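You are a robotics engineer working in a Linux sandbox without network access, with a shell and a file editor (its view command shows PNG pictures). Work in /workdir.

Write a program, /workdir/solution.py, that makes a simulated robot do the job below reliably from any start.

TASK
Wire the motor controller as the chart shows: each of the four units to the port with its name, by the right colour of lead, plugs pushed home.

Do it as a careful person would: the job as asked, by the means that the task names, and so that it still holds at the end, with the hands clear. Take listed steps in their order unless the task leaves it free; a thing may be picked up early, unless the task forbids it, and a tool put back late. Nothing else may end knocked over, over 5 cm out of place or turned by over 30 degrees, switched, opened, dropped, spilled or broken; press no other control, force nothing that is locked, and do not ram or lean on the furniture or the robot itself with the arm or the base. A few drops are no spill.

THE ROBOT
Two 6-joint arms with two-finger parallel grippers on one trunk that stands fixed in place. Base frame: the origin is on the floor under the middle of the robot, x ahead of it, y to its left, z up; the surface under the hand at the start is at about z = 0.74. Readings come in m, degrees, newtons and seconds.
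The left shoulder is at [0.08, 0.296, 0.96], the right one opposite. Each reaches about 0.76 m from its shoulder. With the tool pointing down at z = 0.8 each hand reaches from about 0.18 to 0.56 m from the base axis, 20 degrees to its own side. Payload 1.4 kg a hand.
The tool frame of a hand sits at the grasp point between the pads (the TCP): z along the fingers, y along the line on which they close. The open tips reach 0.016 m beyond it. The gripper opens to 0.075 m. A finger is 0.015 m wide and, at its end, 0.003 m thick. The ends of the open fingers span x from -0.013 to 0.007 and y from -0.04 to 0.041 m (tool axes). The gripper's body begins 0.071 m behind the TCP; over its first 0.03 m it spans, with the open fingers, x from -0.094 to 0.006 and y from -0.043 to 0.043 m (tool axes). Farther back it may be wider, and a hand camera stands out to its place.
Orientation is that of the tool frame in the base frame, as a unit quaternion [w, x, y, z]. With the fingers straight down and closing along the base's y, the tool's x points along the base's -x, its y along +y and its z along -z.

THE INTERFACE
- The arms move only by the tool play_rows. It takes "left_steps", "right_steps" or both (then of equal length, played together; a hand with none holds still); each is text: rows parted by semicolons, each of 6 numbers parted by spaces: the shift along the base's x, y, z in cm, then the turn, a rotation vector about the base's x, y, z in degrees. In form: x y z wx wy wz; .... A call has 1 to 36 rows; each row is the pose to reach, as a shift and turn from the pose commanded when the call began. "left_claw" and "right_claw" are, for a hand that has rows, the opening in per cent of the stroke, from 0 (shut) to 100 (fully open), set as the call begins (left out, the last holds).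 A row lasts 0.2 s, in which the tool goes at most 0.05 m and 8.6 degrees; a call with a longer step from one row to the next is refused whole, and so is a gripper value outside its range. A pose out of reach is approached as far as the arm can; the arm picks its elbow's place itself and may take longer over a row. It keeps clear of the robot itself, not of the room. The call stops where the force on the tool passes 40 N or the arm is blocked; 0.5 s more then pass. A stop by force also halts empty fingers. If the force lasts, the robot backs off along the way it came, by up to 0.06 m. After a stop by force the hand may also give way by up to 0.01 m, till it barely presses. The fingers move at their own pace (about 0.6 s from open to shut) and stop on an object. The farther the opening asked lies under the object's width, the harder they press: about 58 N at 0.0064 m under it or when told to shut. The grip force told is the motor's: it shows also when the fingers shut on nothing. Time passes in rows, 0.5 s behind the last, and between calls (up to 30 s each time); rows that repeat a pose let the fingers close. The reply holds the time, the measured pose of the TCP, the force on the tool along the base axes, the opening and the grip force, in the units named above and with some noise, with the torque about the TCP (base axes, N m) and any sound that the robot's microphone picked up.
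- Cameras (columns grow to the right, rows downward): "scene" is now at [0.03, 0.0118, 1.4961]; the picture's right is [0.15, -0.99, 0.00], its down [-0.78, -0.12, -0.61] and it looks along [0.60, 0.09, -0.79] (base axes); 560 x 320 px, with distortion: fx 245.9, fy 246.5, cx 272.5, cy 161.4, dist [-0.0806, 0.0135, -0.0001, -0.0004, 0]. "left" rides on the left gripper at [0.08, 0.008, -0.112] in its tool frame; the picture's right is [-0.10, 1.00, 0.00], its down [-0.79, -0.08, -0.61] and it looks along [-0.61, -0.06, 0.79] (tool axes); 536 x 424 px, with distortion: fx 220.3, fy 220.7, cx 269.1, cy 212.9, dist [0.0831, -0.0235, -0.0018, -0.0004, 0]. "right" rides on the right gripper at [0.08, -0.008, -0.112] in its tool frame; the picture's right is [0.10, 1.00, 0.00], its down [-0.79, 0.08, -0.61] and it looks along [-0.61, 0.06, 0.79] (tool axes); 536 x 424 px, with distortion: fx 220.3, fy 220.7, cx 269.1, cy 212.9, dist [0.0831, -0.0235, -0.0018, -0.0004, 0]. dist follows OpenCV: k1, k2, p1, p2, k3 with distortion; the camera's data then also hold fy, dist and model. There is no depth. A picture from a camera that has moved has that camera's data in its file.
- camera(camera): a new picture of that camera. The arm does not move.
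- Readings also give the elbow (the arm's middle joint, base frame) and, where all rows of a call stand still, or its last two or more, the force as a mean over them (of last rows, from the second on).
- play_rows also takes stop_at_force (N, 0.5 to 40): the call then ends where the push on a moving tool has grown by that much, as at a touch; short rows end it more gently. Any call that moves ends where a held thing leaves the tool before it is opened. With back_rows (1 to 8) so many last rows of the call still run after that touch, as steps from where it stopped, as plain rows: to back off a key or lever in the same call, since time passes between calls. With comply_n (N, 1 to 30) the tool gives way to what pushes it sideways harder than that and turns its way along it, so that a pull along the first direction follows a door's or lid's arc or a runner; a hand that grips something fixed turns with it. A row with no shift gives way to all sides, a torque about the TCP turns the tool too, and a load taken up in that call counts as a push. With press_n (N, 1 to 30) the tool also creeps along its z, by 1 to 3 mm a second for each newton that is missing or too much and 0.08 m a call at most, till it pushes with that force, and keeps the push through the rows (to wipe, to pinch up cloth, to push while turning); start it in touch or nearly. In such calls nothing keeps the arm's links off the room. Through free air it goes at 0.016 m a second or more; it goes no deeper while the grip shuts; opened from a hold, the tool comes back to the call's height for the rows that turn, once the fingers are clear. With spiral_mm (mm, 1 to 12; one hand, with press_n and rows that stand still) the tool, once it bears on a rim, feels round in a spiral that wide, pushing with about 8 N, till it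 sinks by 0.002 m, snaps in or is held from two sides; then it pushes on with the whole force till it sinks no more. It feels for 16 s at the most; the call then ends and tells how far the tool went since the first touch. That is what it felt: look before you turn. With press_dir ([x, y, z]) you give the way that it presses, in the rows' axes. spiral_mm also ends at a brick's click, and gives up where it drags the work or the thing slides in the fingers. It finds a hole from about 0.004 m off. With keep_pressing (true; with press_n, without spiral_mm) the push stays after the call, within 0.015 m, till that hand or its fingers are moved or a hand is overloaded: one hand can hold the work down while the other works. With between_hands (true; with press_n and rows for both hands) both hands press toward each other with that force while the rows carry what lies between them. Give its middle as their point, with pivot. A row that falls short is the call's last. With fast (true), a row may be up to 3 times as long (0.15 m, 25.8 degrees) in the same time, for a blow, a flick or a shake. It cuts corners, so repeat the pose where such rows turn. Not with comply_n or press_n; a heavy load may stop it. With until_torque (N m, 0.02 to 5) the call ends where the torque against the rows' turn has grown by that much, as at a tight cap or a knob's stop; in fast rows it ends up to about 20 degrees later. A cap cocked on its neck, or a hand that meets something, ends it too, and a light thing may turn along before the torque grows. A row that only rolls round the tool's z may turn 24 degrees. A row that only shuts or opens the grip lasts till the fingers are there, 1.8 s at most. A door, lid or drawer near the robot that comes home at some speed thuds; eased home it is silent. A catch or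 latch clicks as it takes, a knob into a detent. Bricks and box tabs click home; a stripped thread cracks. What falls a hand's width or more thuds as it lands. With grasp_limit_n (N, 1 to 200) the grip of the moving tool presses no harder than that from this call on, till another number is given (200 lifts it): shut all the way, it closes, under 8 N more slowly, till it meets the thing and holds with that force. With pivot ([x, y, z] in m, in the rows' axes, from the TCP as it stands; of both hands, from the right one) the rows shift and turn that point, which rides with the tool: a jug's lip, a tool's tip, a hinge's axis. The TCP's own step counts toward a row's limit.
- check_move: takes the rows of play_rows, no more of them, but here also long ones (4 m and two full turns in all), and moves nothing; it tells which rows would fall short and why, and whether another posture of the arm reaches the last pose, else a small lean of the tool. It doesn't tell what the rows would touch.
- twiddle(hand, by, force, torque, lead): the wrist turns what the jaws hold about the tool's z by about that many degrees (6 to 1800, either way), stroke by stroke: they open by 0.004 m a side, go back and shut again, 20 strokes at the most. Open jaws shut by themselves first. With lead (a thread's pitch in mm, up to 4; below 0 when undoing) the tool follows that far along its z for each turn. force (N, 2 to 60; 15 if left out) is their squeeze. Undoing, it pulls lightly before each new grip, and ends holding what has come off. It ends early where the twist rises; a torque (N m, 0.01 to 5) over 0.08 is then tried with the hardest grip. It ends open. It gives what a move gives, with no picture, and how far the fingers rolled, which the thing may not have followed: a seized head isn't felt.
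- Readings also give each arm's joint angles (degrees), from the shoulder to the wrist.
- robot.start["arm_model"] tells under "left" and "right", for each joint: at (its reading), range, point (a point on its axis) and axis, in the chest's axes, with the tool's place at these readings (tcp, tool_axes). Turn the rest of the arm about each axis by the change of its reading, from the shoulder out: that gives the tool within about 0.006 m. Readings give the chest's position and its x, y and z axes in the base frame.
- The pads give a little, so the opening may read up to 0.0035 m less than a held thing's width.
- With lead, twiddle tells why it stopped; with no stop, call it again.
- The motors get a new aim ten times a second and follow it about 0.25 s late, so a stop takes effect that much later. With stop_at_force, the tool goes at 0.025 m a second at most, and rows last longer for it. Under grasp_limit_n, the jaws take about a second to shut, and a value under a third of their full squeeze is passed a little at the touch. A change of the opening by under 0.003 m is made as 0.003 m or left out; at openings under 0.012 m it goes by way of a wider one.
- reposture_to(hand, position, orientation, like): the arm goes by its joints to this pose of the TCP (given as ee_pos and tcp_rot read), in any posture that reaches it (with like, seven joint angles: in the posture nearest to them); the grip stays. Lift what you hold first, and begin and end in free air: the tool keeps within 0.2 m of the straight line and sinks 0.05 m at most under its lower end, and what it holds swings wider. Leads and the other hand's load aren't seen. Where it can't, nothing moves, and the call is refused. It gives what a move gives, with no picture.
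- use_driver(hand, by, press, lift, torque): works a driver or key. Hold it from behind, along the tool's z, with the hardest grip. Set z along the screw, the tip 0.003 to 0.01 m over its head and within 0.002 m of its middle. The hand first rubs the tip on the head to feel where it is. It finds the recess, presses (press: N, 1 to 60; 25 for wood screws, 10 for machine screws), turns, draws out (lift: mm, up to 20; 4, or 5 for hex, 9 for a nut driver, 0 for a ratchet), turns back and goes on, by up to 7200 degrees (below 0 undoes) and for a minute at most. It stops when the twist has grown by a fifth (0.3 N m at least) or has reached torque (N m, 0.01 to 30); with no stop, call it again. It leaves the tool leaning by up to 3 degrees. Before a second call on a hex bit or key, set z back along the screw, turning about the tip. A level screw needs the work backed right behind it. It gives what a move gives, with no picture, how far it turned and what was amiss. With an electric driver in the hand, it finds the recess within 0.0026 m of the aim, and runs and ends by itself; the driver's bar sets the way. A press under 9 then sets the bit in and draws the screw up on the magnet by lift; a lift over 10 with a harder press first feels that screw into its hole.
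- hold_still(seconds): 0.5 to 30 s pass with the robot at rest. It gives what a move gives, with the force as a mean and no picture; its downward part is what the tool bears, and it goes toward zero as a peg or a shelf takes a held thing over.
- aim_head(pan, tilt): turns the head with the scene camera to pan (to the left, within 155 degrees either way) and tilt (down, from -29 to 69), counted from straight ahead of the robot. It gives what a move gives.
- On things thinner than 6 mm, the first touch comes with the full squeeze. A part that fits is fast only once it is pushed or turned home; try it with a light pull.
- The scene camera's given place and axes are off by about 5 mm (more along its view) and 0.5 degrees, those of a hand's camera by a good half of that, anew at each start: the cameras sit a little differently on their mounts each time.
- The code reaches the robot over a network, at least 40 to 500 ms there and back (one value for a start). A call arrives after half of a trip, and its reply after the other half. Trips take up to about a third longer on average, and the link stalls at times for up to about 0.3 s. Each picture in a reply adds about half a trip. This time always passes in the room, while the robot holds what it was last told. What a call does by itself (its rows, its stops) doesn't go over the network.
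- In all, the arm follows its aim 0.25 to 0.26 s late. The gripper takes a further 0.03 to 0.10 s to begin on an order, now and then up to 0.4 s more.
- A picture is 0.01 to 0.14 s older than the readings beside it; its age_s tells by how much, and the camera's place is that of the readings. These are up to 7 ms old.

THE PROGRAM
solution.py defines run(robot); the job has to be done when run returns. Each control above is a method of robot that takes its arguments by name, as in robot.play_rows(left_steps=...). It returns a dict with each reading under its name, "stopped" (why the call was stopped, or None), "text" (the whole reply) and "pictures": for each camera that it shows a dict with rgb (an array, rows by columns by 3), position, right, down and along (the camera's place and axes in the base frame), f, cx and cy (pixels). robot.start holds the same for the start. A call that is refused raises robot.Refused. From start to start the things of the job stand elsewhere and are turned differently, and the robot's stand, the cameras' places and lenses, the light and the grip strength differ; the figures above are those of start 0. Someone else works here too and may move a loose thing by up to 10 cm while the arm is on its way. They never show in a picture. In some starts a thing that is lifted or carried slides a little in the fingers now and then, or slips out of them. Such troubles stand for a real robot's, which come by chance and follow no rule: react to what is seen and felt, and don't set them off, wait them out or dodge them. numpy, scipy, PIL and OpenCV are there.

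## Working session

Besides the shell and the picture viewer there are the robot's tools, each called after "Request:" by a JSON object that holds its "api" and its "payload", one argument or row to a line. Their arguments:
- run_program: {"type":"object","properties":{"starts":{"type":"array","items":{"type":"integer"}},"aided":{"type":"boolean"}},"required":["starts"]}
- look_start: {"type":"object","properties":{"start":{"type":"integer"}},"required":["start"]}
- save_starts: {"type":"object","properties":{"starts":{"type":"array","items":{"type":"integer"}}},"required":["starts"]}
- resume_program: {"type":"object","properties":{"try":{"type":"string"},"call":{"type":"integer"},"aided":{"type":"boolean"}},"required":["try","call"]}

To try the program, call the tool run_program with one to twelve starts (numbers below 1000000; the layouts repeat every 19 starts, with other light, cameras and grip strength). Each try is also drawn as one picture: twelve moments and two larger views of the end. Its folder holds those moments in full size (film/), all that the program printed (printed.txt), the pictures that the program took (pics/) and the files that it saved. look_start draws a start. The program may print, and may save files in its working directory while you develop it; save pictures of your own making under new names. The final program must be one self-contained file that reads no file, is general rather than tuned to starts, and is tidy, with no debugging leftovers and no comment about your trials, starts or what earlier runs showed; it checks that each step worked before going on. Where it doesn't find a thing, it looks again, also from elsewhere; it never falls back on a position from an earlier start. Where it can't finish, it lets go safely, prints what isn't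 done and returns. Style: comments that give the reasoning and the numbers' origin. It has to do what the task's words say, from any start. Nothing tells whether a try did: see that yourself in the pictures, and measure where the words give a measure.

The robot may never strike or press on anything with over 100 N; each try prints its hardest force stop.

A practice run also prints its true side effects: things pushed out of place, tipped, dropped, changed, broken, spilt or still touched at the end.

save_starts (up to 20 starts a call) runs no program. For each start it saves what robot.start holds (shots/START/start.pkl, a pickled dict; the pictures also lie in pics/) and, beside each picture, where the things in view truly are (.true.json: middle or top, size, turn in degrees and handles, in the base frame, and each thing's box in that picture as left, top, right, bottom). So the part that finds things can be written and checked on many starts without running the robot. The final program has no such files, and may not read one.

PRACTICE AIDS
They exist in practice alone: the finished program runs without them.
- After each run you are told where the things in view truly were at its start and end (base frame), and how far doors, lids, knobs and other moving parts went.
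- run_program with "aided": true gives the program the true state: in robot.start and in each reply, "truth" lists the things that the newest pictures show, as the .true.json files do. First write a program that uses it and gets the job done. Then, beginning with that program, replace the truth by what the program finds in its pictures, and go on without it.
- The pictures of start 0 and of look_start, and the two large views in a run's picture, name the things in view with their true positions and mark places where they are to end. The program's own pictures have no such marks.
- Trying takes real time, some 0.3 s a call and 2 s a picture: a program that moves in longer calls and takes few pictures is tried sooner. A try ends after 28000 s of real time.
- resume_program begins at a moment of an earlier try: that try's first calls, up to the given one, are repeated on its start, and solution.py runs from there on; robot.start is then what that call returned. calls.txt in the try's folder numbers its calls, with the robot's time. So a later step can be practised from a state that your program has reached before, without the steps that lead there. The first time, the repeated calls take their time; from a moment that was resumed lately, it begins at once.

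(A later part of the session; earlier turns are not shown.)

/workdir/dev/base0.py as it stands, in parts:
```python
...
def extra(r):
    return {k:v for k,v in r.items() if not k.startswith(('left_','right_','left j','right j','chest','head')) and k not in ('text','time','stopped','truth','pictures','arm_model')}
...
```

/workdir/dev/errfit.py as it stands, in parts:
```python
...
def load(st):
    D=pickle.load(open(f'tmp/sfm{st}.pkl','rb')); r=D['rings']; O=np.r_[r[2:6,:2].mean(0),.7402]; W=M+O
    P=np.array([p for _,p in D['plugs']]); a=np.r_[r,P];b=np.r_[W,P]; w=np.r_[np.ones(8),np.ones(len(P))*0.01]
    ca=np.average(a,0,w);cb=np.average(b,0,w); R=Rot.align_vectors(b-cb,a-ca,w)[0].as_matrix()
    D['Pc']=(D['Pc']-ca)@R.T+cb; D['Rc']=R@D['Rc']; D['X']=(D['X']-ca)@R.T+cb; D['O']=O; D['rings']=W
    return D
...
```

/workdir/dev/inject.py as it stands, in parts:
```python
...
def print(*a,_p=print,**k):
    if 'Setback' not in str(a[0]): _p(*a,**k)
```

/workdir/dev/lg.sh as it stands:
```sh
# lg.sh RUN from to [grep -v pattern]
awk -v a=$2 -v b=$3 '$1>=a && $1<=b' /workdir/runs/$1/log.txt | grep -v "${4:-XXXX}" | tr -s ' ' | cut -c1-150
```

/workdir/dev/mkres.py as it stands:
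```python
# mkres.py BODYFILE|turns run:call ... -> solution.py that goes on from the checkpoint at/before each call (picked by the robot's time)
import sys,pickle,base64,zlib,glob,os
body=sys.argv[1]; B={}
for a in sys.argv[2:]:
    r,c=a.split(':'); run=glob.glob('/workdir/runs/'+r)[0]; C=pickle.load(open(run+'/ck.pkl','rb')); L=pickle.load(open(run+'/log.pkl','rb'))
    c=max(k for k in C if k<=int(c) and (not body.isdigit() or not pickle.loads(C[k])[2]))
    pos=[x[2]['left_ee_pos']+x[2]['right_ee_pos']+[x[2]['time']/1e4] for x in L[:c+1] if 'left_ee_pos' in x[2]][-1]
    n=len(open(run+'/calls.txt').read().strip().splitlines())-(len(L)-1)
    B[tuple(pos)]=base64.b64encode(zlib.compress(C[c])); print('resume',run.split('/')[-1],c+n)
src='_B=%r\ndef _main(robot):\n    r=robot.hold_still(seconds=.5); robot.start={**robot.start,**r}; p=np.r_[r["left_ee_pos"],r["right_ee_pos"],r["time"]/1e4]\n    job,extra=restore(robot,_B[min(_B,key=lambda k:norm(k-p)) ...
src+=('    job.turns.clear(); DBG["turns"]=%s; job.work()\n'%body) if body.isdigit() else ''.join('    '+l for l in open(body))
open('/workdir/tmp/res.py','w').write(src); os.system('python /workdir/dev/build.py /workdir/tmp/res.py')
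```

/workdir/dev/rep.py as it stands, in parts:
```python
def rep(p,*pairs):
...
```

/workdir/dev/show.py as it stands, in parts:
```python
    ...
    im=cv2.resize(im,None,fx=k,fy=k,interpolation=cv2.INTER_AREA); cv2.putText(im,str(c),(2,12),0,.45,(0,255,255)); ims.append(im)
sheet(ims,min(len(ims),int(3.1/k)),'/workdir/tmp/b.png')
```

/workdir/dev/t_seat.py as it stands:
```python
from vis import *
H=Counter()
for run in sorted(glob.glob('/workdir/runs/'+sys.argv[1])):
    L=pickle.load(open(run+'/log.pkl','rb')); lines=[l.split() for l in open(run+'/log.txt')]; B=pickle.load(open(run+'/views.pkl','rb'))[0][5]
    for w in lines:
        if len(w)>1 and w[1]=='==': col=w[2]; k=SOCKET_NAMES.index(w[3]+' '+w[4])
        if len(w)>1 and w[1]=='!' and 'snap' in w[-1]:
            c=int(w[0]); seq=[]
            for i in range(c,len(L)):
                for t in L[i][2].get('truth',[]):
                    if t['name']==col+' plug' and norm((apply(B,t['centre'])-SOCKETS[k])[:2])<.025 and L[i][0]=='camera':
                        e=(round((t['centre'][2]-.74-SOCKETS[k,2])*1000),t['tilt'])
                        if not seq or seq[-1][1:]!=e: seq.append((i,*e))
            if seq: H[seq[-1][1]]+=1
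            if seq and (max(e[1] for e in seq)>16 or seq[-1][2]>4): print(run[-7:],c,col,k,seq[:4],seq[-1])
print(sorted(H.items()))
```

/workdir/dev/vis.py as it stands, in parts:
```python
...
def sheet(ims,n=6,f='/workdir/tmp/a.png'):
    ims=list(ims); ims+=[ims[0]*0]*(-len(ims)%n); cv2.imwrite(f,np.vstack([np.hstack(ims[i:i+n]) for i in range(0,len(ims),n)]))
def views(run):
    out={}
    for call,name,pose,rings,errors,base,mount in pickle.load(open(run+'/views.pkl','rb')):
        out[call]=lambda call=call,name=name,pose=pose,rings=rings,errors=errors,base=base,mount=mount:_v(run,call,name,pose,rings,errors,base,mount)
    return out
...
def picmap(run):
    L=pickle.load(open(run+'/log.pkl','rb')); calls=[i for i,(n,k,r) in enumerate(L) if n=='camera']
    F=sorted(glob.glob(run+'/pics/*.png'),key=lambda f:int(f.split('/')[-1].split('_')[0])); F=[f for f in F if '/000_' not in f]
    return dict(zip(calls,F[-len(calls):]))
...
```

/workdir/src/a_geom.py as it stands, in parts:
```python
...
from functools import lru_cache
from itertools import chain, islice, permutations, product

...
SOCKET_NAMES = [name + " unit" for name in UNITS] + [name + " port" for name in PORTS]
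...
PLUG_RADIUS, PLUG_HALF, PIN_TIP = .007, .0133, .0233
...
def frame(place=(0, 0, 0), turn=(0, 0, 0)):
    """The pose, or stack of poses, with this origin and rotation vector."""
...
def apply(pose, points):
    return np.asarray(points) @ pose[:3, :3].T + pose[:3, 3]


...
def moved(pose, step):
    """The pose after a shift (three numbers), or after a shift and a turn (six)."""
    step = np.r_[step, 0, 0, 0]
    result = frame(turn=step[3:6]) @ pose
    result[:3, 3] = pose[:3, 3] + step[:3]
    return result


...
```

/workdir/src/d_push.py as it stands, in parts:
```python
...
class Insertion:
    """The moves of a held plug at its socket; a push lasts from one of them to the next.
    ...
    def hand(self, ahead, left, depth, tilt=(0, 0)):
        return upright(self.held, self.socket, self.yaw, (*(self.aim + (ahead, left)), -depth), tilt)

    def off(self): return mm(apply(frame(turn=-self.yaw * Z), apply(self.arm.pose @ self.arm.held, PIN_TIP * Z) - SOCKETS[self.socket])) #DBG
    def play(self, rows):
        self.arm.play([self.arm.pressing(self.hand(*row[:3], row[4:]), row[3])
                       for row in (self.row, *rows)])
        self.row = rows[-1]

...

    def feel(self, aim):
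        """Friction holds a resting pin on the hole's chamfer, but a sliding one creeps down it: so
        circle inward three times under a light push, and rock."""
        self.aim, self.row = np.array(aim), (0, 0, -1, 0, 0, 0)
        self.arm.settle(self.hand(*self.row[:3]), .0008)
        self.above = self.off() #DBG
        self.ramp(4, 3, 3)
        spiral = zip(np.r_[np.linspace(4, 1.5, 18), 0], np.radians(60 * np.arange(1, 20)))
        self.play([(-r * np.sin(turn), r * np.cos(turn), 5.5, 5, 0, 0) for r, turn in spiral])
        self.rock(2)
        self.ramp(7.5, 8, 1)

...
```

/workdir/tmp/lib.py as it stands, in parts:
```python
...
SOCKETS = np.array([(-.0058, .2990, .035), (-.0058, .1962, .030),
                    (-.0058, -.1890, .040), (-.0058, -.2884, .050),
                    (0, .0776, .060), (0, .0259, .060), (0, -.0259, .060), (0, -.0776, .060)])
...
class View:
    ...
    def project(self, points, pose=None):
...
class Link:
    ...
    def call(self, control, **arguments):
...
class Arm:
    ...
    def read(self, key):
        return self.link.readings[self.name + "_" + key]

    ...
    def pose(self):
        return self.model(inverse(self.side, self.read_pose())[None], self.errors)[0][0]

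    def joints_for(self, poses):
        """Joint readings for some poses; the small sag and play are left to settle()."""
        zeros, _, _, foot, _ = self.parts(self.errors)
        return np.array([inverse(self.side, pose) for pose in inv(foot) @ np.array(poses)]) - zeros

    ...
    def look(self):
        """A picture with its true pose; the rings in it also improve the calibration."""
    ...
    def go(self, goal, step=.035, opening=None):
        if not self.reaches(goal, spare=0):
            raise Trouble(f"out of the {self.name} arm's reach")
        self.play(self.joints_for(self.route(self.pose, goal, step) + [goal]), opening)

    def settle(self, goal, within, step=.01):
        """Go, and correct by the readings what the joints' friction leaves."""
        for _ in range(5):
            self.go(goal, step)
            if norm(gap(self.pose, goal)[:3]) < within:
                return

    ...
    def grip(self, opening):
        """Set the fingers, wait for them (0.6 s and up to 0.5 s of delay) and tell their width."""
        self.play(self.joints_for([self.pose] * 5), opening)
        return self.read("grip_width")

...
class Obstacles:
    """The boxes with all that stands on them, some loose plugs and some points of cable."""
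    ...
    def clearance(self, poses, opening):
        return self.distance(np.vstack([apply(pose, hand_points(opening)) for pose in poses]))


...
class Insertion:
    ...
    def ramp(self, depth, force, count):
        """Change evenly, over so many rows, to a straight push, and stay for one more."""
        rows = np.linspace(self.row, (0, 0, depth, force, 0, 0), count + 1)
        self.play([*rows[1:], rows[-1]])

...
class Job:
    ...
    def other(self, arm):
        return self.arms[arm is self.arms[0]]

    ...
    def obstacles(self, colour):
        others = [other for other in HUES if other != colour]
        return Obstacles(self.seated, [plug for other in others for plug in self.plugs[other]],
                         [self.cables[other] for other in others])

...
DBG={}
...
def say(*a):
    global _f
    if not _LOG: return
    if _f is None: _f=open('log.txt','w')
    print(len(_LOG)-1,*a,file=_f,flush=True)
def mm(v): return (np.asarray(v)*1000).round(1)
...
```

```bash
cd /workdir/dev && cat > zoom.py <<'E'
# zoom.py RUN socket half calls... : crops around a socket
from vis import *
run=glob.glob('/workdir/runs/'+sys.argv[1])[0]; k=int(sys.argv[2]); half=float(sys.argv[3]); V=views(run); ims=[]
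for c in sys.argv[4:]:
    v=V[min(V,key=lambda x:abs(x-int(c)))](); u=v.project(SOCKETS[k])[0]; S=380; kk=S/2/(half/norm(v.pose[:3,3]-SOCKETS[k])*220)
    M=np.array([[kk,0,S/2-kk*u[0]],[0,kk,S*.55-kk*u[1]]])
    im=cv2.warpAffine(v.rgb*1.3,M,(S,S),flags=cv2.INTER_CUBIC).clip(0,255).astype(np.uint8)[...,::-1].copy(); cv2.putText(im,'%s %d'%(v.name,v.call),(2,12),0,.45,(0,255,255)); ims.append(im)
sheet(ims,min(4,len(ims)),'/workdir/tmp/b.png')
E
python zoom.py 034_start50 7 .07 310 311 322 803; cp ../tmp/b.png ../tmp/c.png; sh lg.sh 034_start45 930 975 look; sh lg.sh 034_start45 250 290 look
```

```text
930 survey g(-208,-61,-142) b(-129,318,77) ev 5:0.39 6:0.53
930 == blue KEYS unit
932 see [-128.1 316.3 7.1] az 80 el -0.1 [0.69]
933 grasp left plug [-129.1 310.4 15.2] az 80 el -58.0
935 near [-0.4 0.4 0. ] -0.1 0.5
936 down [-0.2 0.3 0.3]
937 held 0.0146 [-0.8 0. 9.4] az 0 el 32.4
941 yaw -12 -12 post [ -2.2 100.4 180.9] az 41 el -45.6
943 ring [[-0.1, -0.0], None]
943 fit [-0. -1. 1.5] [-0.3 -0. ] [0.79] TRUE [ 9. -2. 1.] tilt 1
943 fit [-1.1 -0.1 -0.1] [-0.1 0. ] [0.81 0.75] TRUE [10. -3. 1.] tilt 1
943 fit [-0.3 0. -0.3] [-0.1 3.8] [0.81 0.82] TRUE [10. -3. 0.] tilt 1
955 fit [0.6 0. 2.6] [ 0. -0.] [0.41] TRUE [ 8. -3. 0.] tilt 2
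955 tap 0.7 0 [ 0.5 -0.1 0.9] [-2.4 -0.7 -9.4] sunk 6.1
962 ! play_rows None snap
964 PUSH 23r [-11.5 -0.8 -23.6] [-7. 3. 28.]
972 survey g(-200,-50,-141) ev 6:0.53 3:0.59
972 == green WHEEL unit
974 see [-198. -47.8 7.1] az -133 el 0.0 [1.]
975 grasp right move [-200.1 -50. 18.1] az 47 el -90.0
251 near [-0.1 -0.6 -0. ] 1.0 0.98
252 down [-0.1 1.6 0.4]
253 held 0.0134 [ 1.1 0. 10.8] az 0 el 32.2
259 yaw 15 15 post [ 26.4 -77.9 193.7] az -36 el -45.2
261 ring [[-0.0, -0.0], None]
261 fit [-0. -1.1 1.8] [-0.3 0. ] [0.88] TRUE [-1. -7. 2.] tilt 29
261 fit [-3.3 0.2 -0.1] [-0.2 0. ] [0.88 0.29] TRUE [ 2. -6. 2.] tilt 29
261 fit [-2.6 0.1 -1.1] [ 0.3 31.2] [0.97 0.71] TRUE [ 5. -5. 1.] tilt 29
272 fit [ 7.3 -0. 5.8] [-0. -0.] [0.17] TRUE [-13. -10. 4.] tilt 27
272 tap 0.7 0 [0.4 0.4 1.1] [ -6.4 -0.2 -10. ] sunk 9.3
281 PUSH 23r [-15.9 -0.2 -22.7] [-0. 1. 20.]
283 TROUBLE the plug does not snap into the WHEEL unit
287 lay [-115. -200. 8.] az -75 el 0.0 0.015
```

View /workdir/tmp/c.png

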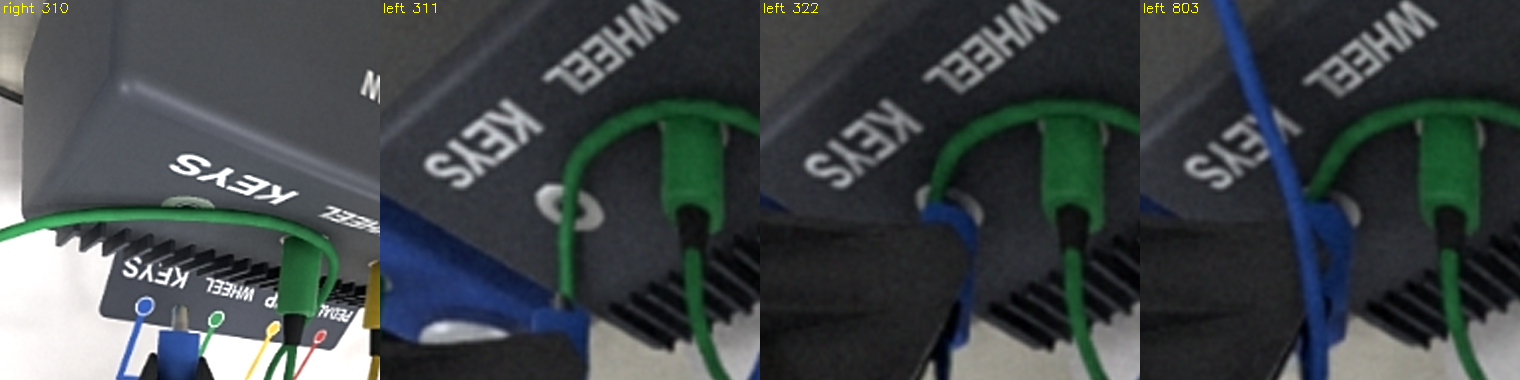

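```bash
cd /workdir/dev && cat rep.py build.py t_pitch.py && cat > /tmp/ed.py <<'E'
from rep import rep
rep('d_push.py','''    def feel(self, aim):''','''    def sweep(self, way, obstacles):
        """Draw the pin across the ring and on toward the heading way, 6 cm if there is room: far
        enough that a cable does not spring back."""
        step = apply(frame(turn=(way - self.yaw) * Z), X)[:2]
        line = (self.hand(*step * length, .5) for length in range(-12, 61, 4))
        poses = list(takewhile(lambda pose: obstacles.clearance([pose], 2 * PLUG_RADIUS) > 0, line))
        say('  SWEEP', way, len(poses)) #DBG
        if poses:
            self.arm.go(moved(poses[0], .03 * Z))
            self.arm.settle(poses[0], .0015)
            self.arm.play(self.arm.joints_for([self.arm.pose] + poses))
            say('   ', self.off(), self.arm.read('ft_force')) #DBG
            self.arm.go(moved(poses[-1], .03 * Z), .01)

    def feel(self, aim):''')
rep('a_geom.py','permutations, product','permutations, product, takewhile')
E
PYTHONPATH=. python /tmp/ed.py && cat > ../tmp/body.py <<'E'
colour,socket,name,yaw=extra[:4]; arm=job.arms[name=='right']; h=job.other(arm)
for way in (180,135,225):
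    ins=Insertion(arm,socket,yaw); ins.sweep(way,Obstacles(job.seated)); h.look()
    arm.go(ins.hand(0,0,-33),.02); arm.look(); h.look()
E
python mkres.py ../tmp/body.py 034_start50:309
```

```text
def rep(p,*pairs):
    p='/workdir/src/'+p; s=open(p).read()
    for a,b in zip(pairs[::2],pairs[1::2]):
        if isinstance(a,tuple):
            i=s.index(a[0]); j=s.index(a[1],i); s=s[:i]+b+s[j:]
        else:
            assert s.count(a)==1,a; s=s.replace(a,b)
    open(p,'w').write(s)
import sys,glob,re
# build.py [final|tailfile]  -> solution.py ; always also writes tmp/lib.py (importable, with DBG lines)
src=''.join(open(f).read() for f in sorted(glob.glob('/workdir/src/*.py')))
mode=sys.argv[1] if len(sys.argv)>1 else ''
dev=src+'\n'+open('/workdir/dev/devtail.py').read()
open('/workdir/tmp/lib.py','w').write(dev)
if mode=='final':
    out=''.join(l for l in src.splitlines(True) if '#DBG' not in l).rstrip()+'\n'
elif mode=='lib': sys.exit()
else:
    out=dev+(open(mode).read() if mode else '')
open('/workdir/solution.py','w').write(out); compile(out,'s','exec'); print(len(out.splitlines()),'lines')
from vis import *
import lib,types; lib.spy_fit=lambda *a:0
R=[];ims=[]
for a in aims():
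    V=[unraw(r) for r in a['views']]; arm=types.SimpleNamespace(pose=a['hand'],mount=a['mount']); job=types.SimpleNamespace(base=V[0].base); c=a['colour']
    taken=a['hand']@a['held']; p,(s0,)=Job.locate(job,arm,c,V[:1],taken,(.1,2,3,1,.1))
    p1,s1=Job.locate(job,arm,c,V,p,(2,1,3,.5,.1)); p2,s2=Job.locate(job,arm,c,V,p1,(3,1,3,.5,15)); E=DBG['fit'][0][1][3]
    t=min((t for v in V for t in v.truth if t['name']==c+' plug'),key=lambda t:norm(apply(V[0].base,t['centre'])-p[:3,3]))
    g=gap(np.eye(4),inv(taken)@p2); R.append((a['name'],a['taps'],t['tilt'],g[4],s1[1],s2[1],*mm(g[:3])))
    if s2[1]>max(s1[1]+.2,.75): print('ADOPT',a['name'],t['tilt'],round(g[4],1),'lean',round(angle((inv(a['hand'])@p2)[:3,2],Z),1))
    if 0:
        print('%s taps %d tilt %d fit %.1f shares %.2f %.2f shift %.1f %.1f %.1f'%R[-1]); im=crop(V[1],p2,E,half=220*.03/norm(V[1].pose[:3,3]-p2[:3,3]),S=200); cv2.putText(im,a['name'],(2,12),0,.45,(0,255,255)); ims.append(im)
N=np.array([r[1:] for r in R]); ok=N[:,1]<=5; print(len(N),'normal: tilt',np.bincount(N[ok,1].astype(int)),'pitch mean %.1f sd %.1f'%(N[ok,2].mean(),N[ok,2].std()),'share pct',np.percentile(N[ok,4],[0,5,20,50]),'shift',N[ok,5:].mean(0),N[ok,5:].std(0))
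1483 lines
resume 034_start50 309
```

Request:
{"api": "resume_program", "payload": {
  "try": "034_start50",
  "call": 309,
  "aided": true
}}

```text
start 50: the program ran to its end; ended at 676 s after 26 calls; force stops 0; side effects: blue lead b is still touched; picture: runs/035_start50/film.png
truly, at the start (base frame, m): yellow lead middle [0.405, 0.047, 0.743]; yellow plug middle [0.4, 0.312, 0.747], turned 173.0 degrees; yellow plug middle [0.409, -0.217, 0.747], turned 9.0 degrees; red lead middle [0.299, -0.016, 0.743]; red plug middle [0.313, 0.249, 0.747], turned 169.0 degrees; red plug middle [0.286, -0.28, 0.747], turned 5.0 degrees; blue lead middle [0.351, 0.032, 0.743]; blue plug middle [0.356, 0.297, 0.747], turned 7.0 degrees; blue plug middle [0.347, -0.233, 0.747], turned 171.0 degrees; green lead middle [0.441, 0.04, 0.743]; green plug middle [0.441, 0.305, 0.747], turned 8.0 degrees; green plug middle [0.441, -0.225, 0.747], turned 8.0 degrees
truly, at the end (base frame, m): yellow lead middle [0.608, 0.177, 0.867]; yellow plug middle [0.527, 0.31, 0.79], turned -30.0 degrees; yellow plug middle [0.533, 0.036, 0.815], turned -152.0 degrees; red lead middle [0.299, -0.016, 0.743]; red plug middle [0.313, 0.249, 0.747], turned 169.0 degrees; red plug middle [0.286, -0.28, 0.747], turned 5.0 degrees; blue lead middle [0.47, 0.098, 0.809]; blue plug middle [0.359, 0.311, 0.747], turned 23.0 degrees; blue plug middle [0.535, -0.068, 0.859], turned -154.0 degrees; green lead middle [0.551, -0.062, 0.834]; green plug middle [0.533, -0.016, 0.815], turned -35.0 degrees; green plug middle [0.527, -0.18, 0.795], turned -77.0 degrees; wiring chart middle [0.739, 0.067, 0.873], turned -97.0 degrees
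```

```bash
cd /workdir/dev && sh lg.sh 035_start50 0 99; python zoom.py 035_start50 7 .09 8 10 17 25
```

```text
1 SWEEP 180 19
5 [-53.5 25.9 -2.1] [4.2, 1.4, -2.7]
9 look r [] [0. 0. 0.] [0. 0. 0.]
10 SWEEP 135 19
13 [-15.9 57.1 0.2] [4.1, 0.4, -2.9]
18 look l [] [0. 0. 0.] [0. 0. 0.]
18 SWEEP 225 19
21 [-55.5 -18.3 0.1] [3.1, 2.0, -1.2]
25 look r [] [0. 0. 0.] [0. 0. 0.]
26 real s 87 cpu 1
```

View /workdir/tmp/b.png

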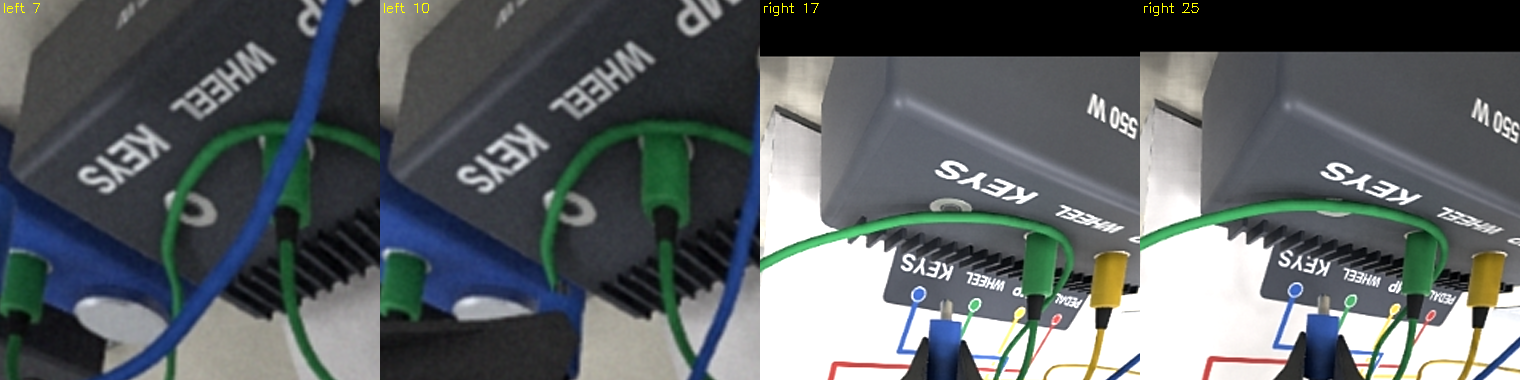

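```bash
cd /workdir/dev && for r in 027 029 032 033 034; do echo $r $(cat ../runs/${r}_*/log.txt | grep PUSH | awk '{print $3}' | sort | uniq -c | tr '\n' ' ') drops $(cat ../runs/${r}_*/log.txt | grep TROUBLE | grep -vc inject); done; python tr.py '02[79]*' | cut -c1-200; python tr.py '032*' | cut -c1-200; cat ../runs/03[01]*/printed.txt | sort | uniq -c; python t_seat.py '02[79]*' | tail -5;  python t_seat.py '032*' | tail -3
```

```text
027 34 13 39 17 5 20 2 23 1 23r drops 3
029 32 13 16 17 4 20 1 23 1 23r drops 115
032 12 13 6 17 5 20 1 23 drops 1
033 18 13 10 17 2 20 1 23 1 23r drops 6
034 20 13 22 17 15 20 1 23 8 23r drops 63
1 gp:t17 gu:t13 yp:t17 yu:t17 bu:t13 bp:ttttttt!NOHOLE@345L bp:L bp:t23 rp:t13 ru:t13 2280s
2 gp:t13 gu:t17 yp:t23 yu:t20 bp:t17 bu:t13 rp:t20 ru:t17 1532s
8 gp:t17 gu:t17 yp:t13 yu:t13 bu:t13 bp:t17 rp:t17 ru:t13 1328s
15 gp:t17 gu:t17 yp:t13 yu:t13 bp:t17 bu:t17 rp:t20 ru:t13 1418s
17 gp:t17 gu:t13 yp:t17 yu:t17 bp:t13 bu:t17 rp:t13 ru:t17 1334s
19 gp:t17 gu:D gu:!SLIP@126 gu:!ROOM@133x2 yp:t13 yu:t13 bp:t13 bu:t13 rp:t17 ru:t13 gu:!ROOM@360x8 1173s
22 gp:t gu:!SLIP@110 gu:!ROOM@121x2 gu:D yp:t17 yu:D yu:!SLIP@211 yu:L yu:t13 bp:t13 bu:t13 rp:!SLIP@364 ru:t13 rp:!ROOM@406x3 gu:!ROOM@412 gu:D gu:t13 rp:!ROOM@466x8 1826s
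23 gp:!SLIP@73 gu:t13 gp:!ROOM@116x3 yp:!SLIP@136 yp:Dx2 yp:D!WIDTH@199 yu:t13 bu:t17 bp:t17 rp:!SLIP@335 rp:!ROOM@341x3 ru:t13 gp:!ROOM@386x4 yp:!ROOM@400x4 rp:!ROOM@408x4 gp:!ROOM@418x3 gp:!UNSEEN@4
24 gp:L gp:t17 gu:t17 yp:t17 yu:t13 bp:t13 bu:t13 ru:t13 rp:D rp:t17 1823s
25 gp:!SLIP@75 gu:t13 gp:D gp:D!WIDTH@153 gp:D yp:!SLIP@198 yp:D!WIDTH@215x2 yp:D yu:L yu:t13 bu:t13 bp:t17 rp:!SLIP@395 ru:t13 rp:!ROOM@435x3 gp:D gp:!GONE@460x2 gp:D!WIDTH@493 yp:t17 rp:!ROOM@536x4 
28 gp:t20 gu:D gu:t13 yp:t17 yu:t13 bu:t13 bp:t17 rp:t17 ru:t13 1385s
29 gp:!SLIP@72 gu:t13 gp:D gp:D!WIDTH@146 gp:D yp:!SLIP@193 yp:!GONE@201x2 yp:!ROOM@213 yu:t13 bu:t13 bp:t20 ru:!SLIP@337 ru:Lx2 ru:t17 rp:t20 gp:Lx2 gp:t20 yp:!GONE@540x2 yp:!ROOM@552x4 yp:!GONE@562 
30 gp:t23 gu:!SLIP@111 gu:Dx2 gu:L yp:t17 yu:t13 bu:L bu:t17 bp:t20 rp:t17 ru:t17 gu:tttt23r!NOSNAP@475L gu:!FIT@506L<thud> gu:!ROOM@518x4 gu:Lx2 2568s
31 gp:t13 gu:t17 yp:t20 yu:t17 bp:t17 bu:t17 rp:t13 ru:t13 1314s
32 gp:t17 gu:D gu:L gu:t17 yp:t17 yu:t13 bp:t13 bu:t!FORCE@320L bu:t17 rp:t17 ru:ttt23r!NOSNAP@459L ru:t13 2304s
35 gp:t13 gu:!SLIP@110 gu:!ROOM@117x3 yp:t17 yu:D yu:t17 bp:t13 bu:t13 rp:t13 ru:t13 gu:Dx2 gu:L gu:t13 1861s
36 gp:t13 gu:!SLIP@109 gu:!UNSEEN@120x3 yp:t17 yu:!SLIP@179 yu:L yu:t13 bp:t13 bu:t13 rp:!SLIP@323 ru:t13 rp:!ROOM@366x3 gu:!UNSEEN@376x4 rp:!ROOM@396x4 gu:!UNSEEN@408x4 rp:!ROOM@428x4 1302s
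37 gp:t17 gu:t13 yp:t17 yu:D yu:L yu:t13 bp:t17 bu:t17 ru:t13 rp:t13 1535s
38 gp:t17 gu:L gu:!SLIP@131 yp:t17 yu:!SLIP@230 bp:t13 bu:!SLIP@324 rp:t17 ru:!SLIP@421 785s
39 gp:!SLIP@75 yp:t23 yu:t13 bu:t13 bp:!SLIP@244 rp:t13 ru:!SLIP@337 658s
40 gp:t13 gu:!SLIP@112 yp:t20 yu:!SLIP@212 bp:t13 bu:!SLIP@310 rp:t13 ru:!SLIP@408 770s
41 gp:!SLIP@73 yp:t17 yu:t13 bp:t20 bu:!SLIP@258 rp:t!BLOCKED@337L rp:t20 ru:!SLIP@403 893s
42 gp:t13 gu:!SLIP@118 yp:t20 yu:t17 bu:t13 bp:D bp:L bp:!SLIP@332 rp:!SLIP@390 850s
104 gp:t17 gu:D gu:!SLIP@129 yp:t20 yu:!SLIP@233 bu:!SLIP@293 rp:t13 ru:t13 772s
     11 All eight plugs are home.
      1 Not plugged in: WHEEL unit
     12 Setback: no loose green plug in sight.
      1 Setback: the blue plug is not where the fingers took it.
[(15, 117), (16, 17)]
[(15, 19), (16, 5)]
```

```bash
cd /workdir/dev && cat > /tmp/ed.py <<'E'
from rep import rep
rep('d_push.py',('    def sweep(self','    def feel(self'),'')
rep('a_geom.py','permutations, product, takewhile','permutations, product')
E
PYTHONPATH=. python /tmp/ed.py; cat > t_seat2.py <<'E'
from vis import *
for g in sys.argv[1:]:
  H=Counter(); byrun=[]; bysock={}
  for run in sorted(glob.glob('/workdir/runs/'+g)):
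    L=pickle.load(open(run+'/log.pkl','rb')); lines=[l.split() for l in open(run+'/log.txt')]; B=pickle.load(open(run+'/views.pkl','rb'))[0][5]; s=''
    for w in lines:
        if len(w)>1 and w[1]=='==': col=w[2]; k=SOCKET_NAMES.index(w[3]+' '+w[4])
        if len(w)>1 and w[1]=='PUSH':
            c=int(w[0]); seq=[]
            for i in range(c,len(L)):
                for t in L[i][2].get('truth',[]):
                    if t['name']==col+' plug' and norm((apply(B,t['centre'])-SOCKETS[k])[:2])<.025 and L[i][0]=='camera':
                        e=(round((t['centre'][2]-.74-SOCKETS[k,2])*1000),t['tilt'])
                        if not seq or seq[-1]!=e: seq.append(e)
            if seq: H[seq[-1]]+=1; s+=' %d@%s:'%(k,w[2])+'>'.join('%d/%d'%(e[0]-15,e[1]) for e in (seq if len(seq)<3 else [seq[0],seq[-1]]))
    print(run[-7:],s)
  print(sorted(H.items()))
E
python t_seat2.py '027*' '03[34]*'; python - <<'E'
import pickle
L=pickle.load(open('/workdir/runs/034_start30/log.pkl','rb'))
print([t for t in L[-1][2]['truth'] if 'plug' in t['name']][:2])
E
```

```text
_start1  6@17:0/2>0/1 2@13:0/1>0/1 5@17:0/1 0@17:0/1 1@13:0/1>0/0 7@23:0/0 4@13:0/0 3@13:1/2
start15  6@17:0/1 2@17:1/4>1/1 5@13:0/1>0/1 0@13:0/1 7@17:0/1>0/0 1@17:0/2 4@20:0/1>0/0 3@13:0/1
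start17  6@17:0/1 2@13:0/0 5@17:0/1>0/1 0@17:0/1 7@13:0/1>0/0 1@17:0/1 4@13:0/2>0/1 3@17:0/1
_start2  6@13:0/1 2@17:0/1>0/0 5@23:1/1 0@20:1/2 7@17:0/1>0/0 1@13:0/1 4@20:0/1>0/0 3@17:0/0
start24  6@17:0/2>0/1 2@17:0/1 5@17:0/1>0/0 0@13:0/1 7@13:1/3>1/1 1@13:0/1 3@13:0/1 4@17:0/1
start28  6@20:0/1 2@13:1/2>1/1 5@17:0/1 0@13:0/2>0/1 1@13:0/1>0/0 7@17:0/1 4@17:0/1>0/1 3@13:0/1
start31  6@13:1/2>1/1 2@17:0/1 5@20:0/1 0@17:0/1 7@17:0/1 1@17:0/1 4@13:0/1 3@13:0/1
start32  6@17:0/1 2@17:0/1>0/0 5@17:0/1>0/1 0@13:0/0 7@13:0/1 1@17:0/1 4@17:0/1>0/0 3@23r:42/1>0/0 3@13:0/0
start37  6@17:0/1 2@13:0/1 5@17:0/1 0@13:0/1 7@17:0/1>0/0 1@17:0/1 3@13:0/1>0/1 4@13:0/1
_start8  6@17:0/1 2@17:1/4>1/1 5@13:0/2>0/1 0@13:0/2 1@13:0/1>0/0 7@17:1/2>1/1 4@17:0/1 3@13:0/1
[((15, 0), 20), ((15, 1), 50), ((15, 2), 2), ((16, 1), 7), ((16, 2), 2)]
start19  6@20:0/1>0/1 2@13:0/1 5@17:0/1>0/1 0@13:0/1 7@17:0/1 1@17:1/1 4@17:0/2>0/1 3@13:0/1
start23  6@17:0/1>0/0 5@20:0/1>0/1 0@13:0/1>0/1 1@13:0/1 7@23:1/3>1/1 4@13:1/2>1/1 3@13:1/2
start25  2@17:0/1>0/1 6@17:1/2>1/1 0@13:0/0 5@17:1/2>1/1 1@13:0/2>0/1 7@17:1/1>1/0 3@13:0/1 4@13:1/3
start36  6@13:0/1>0/2 2@13:0/1>0/0 5@13:0/1>0/1 0@13:0/1>0/0 7@13:1/3>1/1 1@13:0/1 4@17:0/1 3@13:0/1
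start22  2@13:0/0>0/1 5@17:0/1 7@20:1/3>1/0 1@20:1/1 3@13:0/1 4@17:1/3 0@20:0/1
start29  6@17:1/3>1/1 2@13:1/2>1/1 5@20:1/1 0@13:1/1 1@13:1/2>1/1 7@20:1/1 3@17:1/1>1/0 4@20:0/0
start30  6@20:1/2>1/0 2@17:1/2>1/2 5@17:0/1 0@13:0/2>0/1 1@17:1/1>1/1 7@20:0/1 4@17:1/1 3@13:0/1
start43  2@13:0/1>0/1 5@20:0/1>0/1 0@17:0/1 7@13:0/1>1/2 1@13:1/2>1/1 3@17:0/1>1/0 6@23:1/3>1/1 4@17:0/1
start45  6@13:1/2>0/1 2@23r:43/28>4/31 2@23r:46/27>4/31 5@17:0/1>0/1 0@17:1/3>1/3 7@20:0/1>0/0 4@17:0/1>0/0 3@13:0/1 1@23r:3/3>4/3
start46  6@17:0/1>0/0 2@13:1/3>1/1 5@20:0/1 0@13:1/2>1/2 7@17:0/2>0/1 4@17:0/1 3@13:1/2>1/1 1@13:0/2
start50  6@20:0/1 2@17:0/1>0/1 5@20:0/1 0@13:0/1 7@23r:41/1>4/1 7@23r:45/1>4/1 1@17:0/1>0/1 4@20:1/2>1/1 3@13:0/1 7@23r:44/1>4/1 7@23r:4/1
start52  0@17:1/1 5@17:1/2>1/1 1@13:1/1 7@17:1/1 4@13:1/2>1/1 3@20:1/1
[((15, 0), 8), ((15, 1), 41), ((15, 2), 2), ((16, 0), 5), ((16, 1), 26), ((16, 2), 4), ((16, 3), 3), ((19, 1), 4), ((19, 3), 1), ((19, 31), 2)]
[{'name': 'yellow plug', 'centre': [0.528, 0.31, 0.79], 'size': [0.014, 0.014, 0.05], 'yaw': -88.0, 'tilt': 1, 'foot_top_z': [0.766, 0.815]}, {'name': 'yellow plug', 'centre': [0.533, 0.036, 0.815], 'size': [0.014, 0.014, 0.05], 'yaw': -152.0, 'tilt': 1, 'foot_top_z': [0.79, 0.84]}]
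```

```bash
cd /workdir/dev && cat > ../tmp/body.py <<'E'
colour,socket,name,yaw=extra[:4]; arm=job.arms[name=='right']; h=job.other(arm)
def tell(tag):
    r=job.link.call('camera',camera=h.name)
    t=min((t for t in r['truth'] if t['name']==colour+' plug'),key=lambda t:norm(apply(job.base,t['centre'])-SOCKETS[socket]))
    ax=apply(frame(turn=-yaw*Z),(arm.pose@arm.held)[:3,2]) if arm.held is not None else Z
    say(tag,mm(np.r_[t['foot_top_z'][0],t['centre'][2],t['foot_top_z'][1]]-.74-SOCKETS[socket,2]),'tilt',t['tilt'],'read',np.degrees(ax[:2]).round(1),ins.off(),np.round(arm.read('ft_force')))
ins=Insertion(arm,socket,yaw); ins.feel((.7,0)); tell('felt')
for f in (13,17,20):
    ins.ramp(7+.4*f,f,2); tell(f)
    if ins.snapped: break
ins.ramp(17,21,2); tell('21')
for t in ((0,2),(0,4),(0,0),(0,-2),(0,-4),(0,0),(2,0),(0,0),(-2,0),(0,0)):
    ins.play([(0,0,17,21,*t)]*2); tell(t)
for d,f in ((15,15),(13,10),(11.5,5),(10,1)):
    ins.ramp(d,f,2); tell(f)
arm.grip(.022); tell('open')
E
grep -m2 tap ../runs/034_start30/log.txt ../runs/027_start8/log.txt ../runs/027_start31/log.txt;  python mkres.py ../tmp/body.py 034_start30:80 027_start8:135
```

```text
../runs/034_start30/log.txt:85   tap 0.7 0 [ 0.5 -0.5  0.7] [-1.3 -1.4 -8.1] sunk 5.2
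../runs/034_start30/log.txt:195   tap 0.7 0 [ 1.2 -0.3  1.5] [-1.2 -1.6 -7.9] sunk 6.0
../runs/027_start8/log.txt:90   tap 0.7 0 [ 0.6 -0.3  0.4] [-1.9 -1.8 -8.8] sunk 5.5
../runs/027_start8/log.txt:129   tap 0.7 0 [ 0.6 -0.2  1.3] [-0.3 -0.6 -6.6] sunk 3.4
../runs/027_start31/log.txt:90   tap 0.7 0 [0.3 0.4 0.5] [-3.5  0.4 -9. ] sunk 5.5
../runs/027_start31/log.txt:126   tap 0.7 0 [ 1.5 -0.1  1.4] [-2.  -1.1 -7.7] sunk 5.0
1481 lines
resume 034_start30 77
resume 027_start8 120
```

Request:
{"api": "resume_program", "payload": {
  "try": "034_start30",
  "call": 77,
  "aided": true
}}

```text
start 30: the program ran to its end; ended at 177 s after 49 calls; force stops 0; side effects: green lead is still touched; picture: runs/036_start30/film.png
truly, at the start (base frame, m): yellow lead middle [0.392, -0.048, 0.744]; yellow plug middle [0.382, 0.21, 0.747], turned -10.0 degrees; yellow plug middle [0.424, -0.309, 0.747], turned 176.0 degrees; red lead middle [0.327, -0.052, 0.743]; red plug middle [0.276, 0.208, 0.747], turned -179.0 degrees; red plug middle [0.378, -0.311, 0.747], turned 19.0 degrees; blue lead middle [0.4, 0.109, 0.744]; blue plug middle [0.454, 0.352, 0.747], turned 17.0 degrees; blue plug middle [0.361, -0.131, 0.747], turned -163.0 degrees; green lead middle [0.377, 0.03, 0.744]; green plug middle [0.409, 0.29, 0.747], turned 168.0 degrees; green plug middle [0.384, -0.232, 0.747], turned 10.0 degrees
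truly, at the end (base frame, m): yellow lead middle [0.421, -0.064, 0.745]; yellow plug middle [0.385, 0.195, 0.747], turned -169.0 degrees; yellow plug middle [0.424, -0.328, 0.747], turned 12.0 degrees; red lead middle [0.327, -0.052, 0.743]; red plug middle [0.276, 0.208, 0.747], turned 177.0 degrees; red plug middle [0.378, -0.311, 0.747], turned 18.0 degrees; blue lead middle [0.446, 0.095, 0.749]; blue plug middle [0.455, 0.345, 0.747], turned -180.0 degrees; blue plug middle [0.355, -0.133, 0.747], turned -15.0 degrees; green lead middle [0.443, -0.067, 0.773]; green plug middle [0.533, -0.016, 0.815], turned -31.0 degrees; green plug middle [0.389, -0.269, 0.747], turned 12.0 degrees; wiring chart middle [0.778, -0.042, 0.873], turned -95.0 degrees
```

Request:
{"api": "resume_program", "payload": {
  "try": "027_start8",
  "call": 120,
  "aided": true
}}

```text
start 8: the program ran to its end; ended at 239 s after 42 calls; force stops 0; side effects: none; picture: runs/037_start8/film.png
truly, at the start (base frame, m): yellow lead middle [0.399, -0.007, 0.743]; yellow plug middle [0.398, 0.258, 0.747], turned 172.0 degrees; yellow plug middle [0.4, -0.272, 0.747], turned 8.0 degrees; red lead middle [0.307, -0.066, 0.743]; red plug middle [0.283, 0.197, 0.747], turned 177.0 degrees; red plug middle [0.334, -0.33, 0.747], turned 14.0 degrees; blue lead middle [0.34, 0.112, 0.743]; blue plug middle [0.319, 0.376, 0.747], turned 13.0 degrees; blue plug middle [0.363, -0.151, 0.747], turned 177.0 degrees; green lead middle [0.428, 0.089, 0.743]; green plug middle [0.424, 0.353, 0.747], turned 9.0 degrees; green plug middle [0.432, -0.176, 0.747], turned 9.0 degrees
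truly, at the end (base frame, m): yellow lead middle [0.399, -0.007, 0.743]; yellow plug middle [0.4, -0.272, 0.747], turned 7.0 degrees; red lead middle [0.307, -0.066, 0.743]; red plug middle [0.283, 0.197, 0.747], turned 177.0 degrees; red plug middle [0.334, -0.33, 0.747], turned 14.0 degrees; blue lead middle [0.34, 0.112, 0.743]; blue plug middle [0.363, -0.151, 0.747], turned 177.0 degrees; green lead middle [0.548, -0.033, 0.842]; green plug middle [0.533, -0.016, 0.815], turned -32.0 degrees; green plug middle [0.527, -0.18, 0.795], turned 103.0 degrees; wiring chart middle [0.757, -0.066, 0.873], turned -73.0 degrees
```

```bash
cd /workdir/dev && sh lg.sh 036_start30 0 99;  sh lg.sh 037_start8 0 99
```

```text
11 felt [-4. 21. 46.] tilt 2 read [-0.2 -0.4] [-1.3 -0.8 -7.4] [ 6. -3. 3.]
13 13 [-5. 20. 45.] tilt 1 read [-0.8 -0.2] [ -4.1 -1.9 -11.8] [ 2. -1. 12.]
15 17 [-5. 20. 45.] tilt 1 read [-1.6 -0.3] [ -6.9 -1.6 -16.2] [ 4. -2. 15.]
17 20 [-8. 17. 42.] tilt 1 read [-1.6 -0.2] [ -7.4 -2.1 -18.9] [ 6. -3. 14.]
18 ! play_rows None snap
19 21 [-10. 15. 40.] tilt 1 read [-1.8 -0.1] [ -8.1 -2.2 -21.2] [ 6. -3. 17.]
21 (0, 2) [-10. 16. 41.] tilt 3 read [-3.7 -0. ] [ -8.1 -1.2 -20.9] [ 4. -2. 16.]
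23 (0, 4) [-10. 16. 41.] tilt 4 read [-5.4 0.1] [ -8.1 -1.1 -20.4] [ 3. -2. 15.]
25 (0, 0) [-10. 15. 40.] tilt 1 read [-2.1 0.1] [ -8.2 -0.8 -21.5] [ 5. -3. 18.]
27 (0, -2) [-10. 15. 40.] tilt 1 read [-0. 0.1] [ -7.9 -1.2 -21.5] [ 5. -4. 16.]
29 (0, -4) [-10. 16. 41.] tilt 3 read [1.9 0.1] [ -7.6 -0.9 -21.9] [ 9. -6. 17.]
31 (0, 0) [-10. 15. 40.] tilt 1 read [-1.7 0.3] [ -7.7 -1.1 -21.8] [ 1. -1. 17.]
33 (2, 0) [-10. 15. 40.] tilt 1 read [-2. 1.2] [ -8.1 -2.8 -21.8] [ 2. -0. 17.]
35 (0, 0) [-10. 15. 40.] tilt 1 read [-1.9 0.6] [ -8. 0. -21.9] [ 3. -3. 18.]
37 (-2, 0) [-10. 15. 41.] tilt 2 read [-1.9 -0.9] [ -8. 0.4 -21.7] [ 6. -5. 18.]
39 (0, 0) [-10. 15. 40.] tilt 1 read [-2. -0.2] [ -8.1 -1.5 -21.5] [ 4. -3. 18.]
41 15 [-10. 15. 40.] tilt 1 read [-1.2 -0.1] [ -4.6 -0.8 -17.4] [ 2. -1. 12.]
43 10 [-10. 15. 40.] tilt 1 read [-0.7 -0. ] [ -3.2 -1.6 -14.9] [ 3. -1. 6.]
45 5 [-10. 15. 40.] tilt 1 read [ 0. -0.] [ -0.3 -1.2 -11.4] [ 2. -0. 1.]
47 1 [-10. 15. 40.] tilt 1 read [0.1 0.1] [ 0.6 -0.6 -9.7] [ 3. -1. -2.]
49 open [-10. 15. 40.] tilt 1 read [0.1 0. ] [ 0.7 -0.7 -9.9] [ 0. -0. 0.]
49 real s 117 cpu 1
8 felt [-5. 20. 46.] tilt 3 read [-0.5 0.2] [-1. 0.1 -7.5] [2. 1. 4.]
9 ! play_rows None snap
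10 13 [-9. 17. 42.] tilt 3 read [-1. 0.2] [ -3.7 1. -14.1] [ 3. 0. 12.]
12 21 [-10. 16. 41.] tilt 3 read [-2.2 0.4] [ -8.2 0.2 -19.9] [ 4. 1. 19.]
14 (0, 2) [-10. 16. 41.] tilt 5 read [-3.6 0.1] [ -7.8 1.3 -19. ] [-2. -0. 20.]
16 (0, 4) [-9. 16. 41.] tilt 5 read [-5.8 0.1] [ -8.8 0.3 -19.8] [-3. -0. 21.]
18 (0, 0) [-10. 15. 40.] tilt 2 read [-2.9 0.2] [ -9.9 0. -23.6] [ 0. -0. 21.]
20 (0, -2) [-10. 15. 40.] tilt 0 read [-0.9 0.2] [ -9.6 0.4 -23.7] [ 2. 0. 20.]
22 (0, -4) [-10. 16. 41.] tilt 2 read [1. 0.2] [ -9.5 1. -23.9] [ 2. 0. 21.]
24 (0, 0) [-10. 15. 40.] tilt 1 read [-2.2 0.2] [ -9.5 0. -22.7] [-2. 0. 20.]
26 (2, 0) [-10. 16. 41.] tilt 2 read [-2.6 1.4] [ -9.5 -0.4 -22.7] [-2. 1. 20.]
28 (0, 0) [-10. 15. 40.] tilt 2 read [-2.7 0.7] [ -9.8 0.9 -23.6] [-2. -1. 21.]
30 (-2, 0) [-10. 15. 40.] tilt 1 read [-2.4 -0.9] [ -9.5 2. -22.7] [-0. -1. 19.]
32 (0, 0) [-10. 15. 40.] tilt 1 read [-2.6 -0.1] [ -9.5 0.1 -22.9] [-2. -2. 21.]
34 15 [-10. 15. 40.] tilt 1 read [-1.1 0.1] [ -4.8 0.4 -16.4] [-2. 0. 16.]
36 10 [-10. 15. 40.] tilt 1 read [-1. 0.1] [ -3. 0.1 -14. ] [-1. -0. 10.]
38 5 [-10. 15. 40.] tilt 1 read [-0.2 0.1] [ -0.8 -0.5 -10.9] [ 2. 2. -1.]
40 1 [-10. 15. 40.] tilt 1 read [0. 0.2] [ 0.1 -0.1 -9.8] [ 4. 1. -3.]
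42 open [-10. 15. 40.] tilt 1 read [-0.7 0.1] [ -2.5 -1.4 -12.2] [ 2. 1. -4.]
42 real s 63 cpu 0
```

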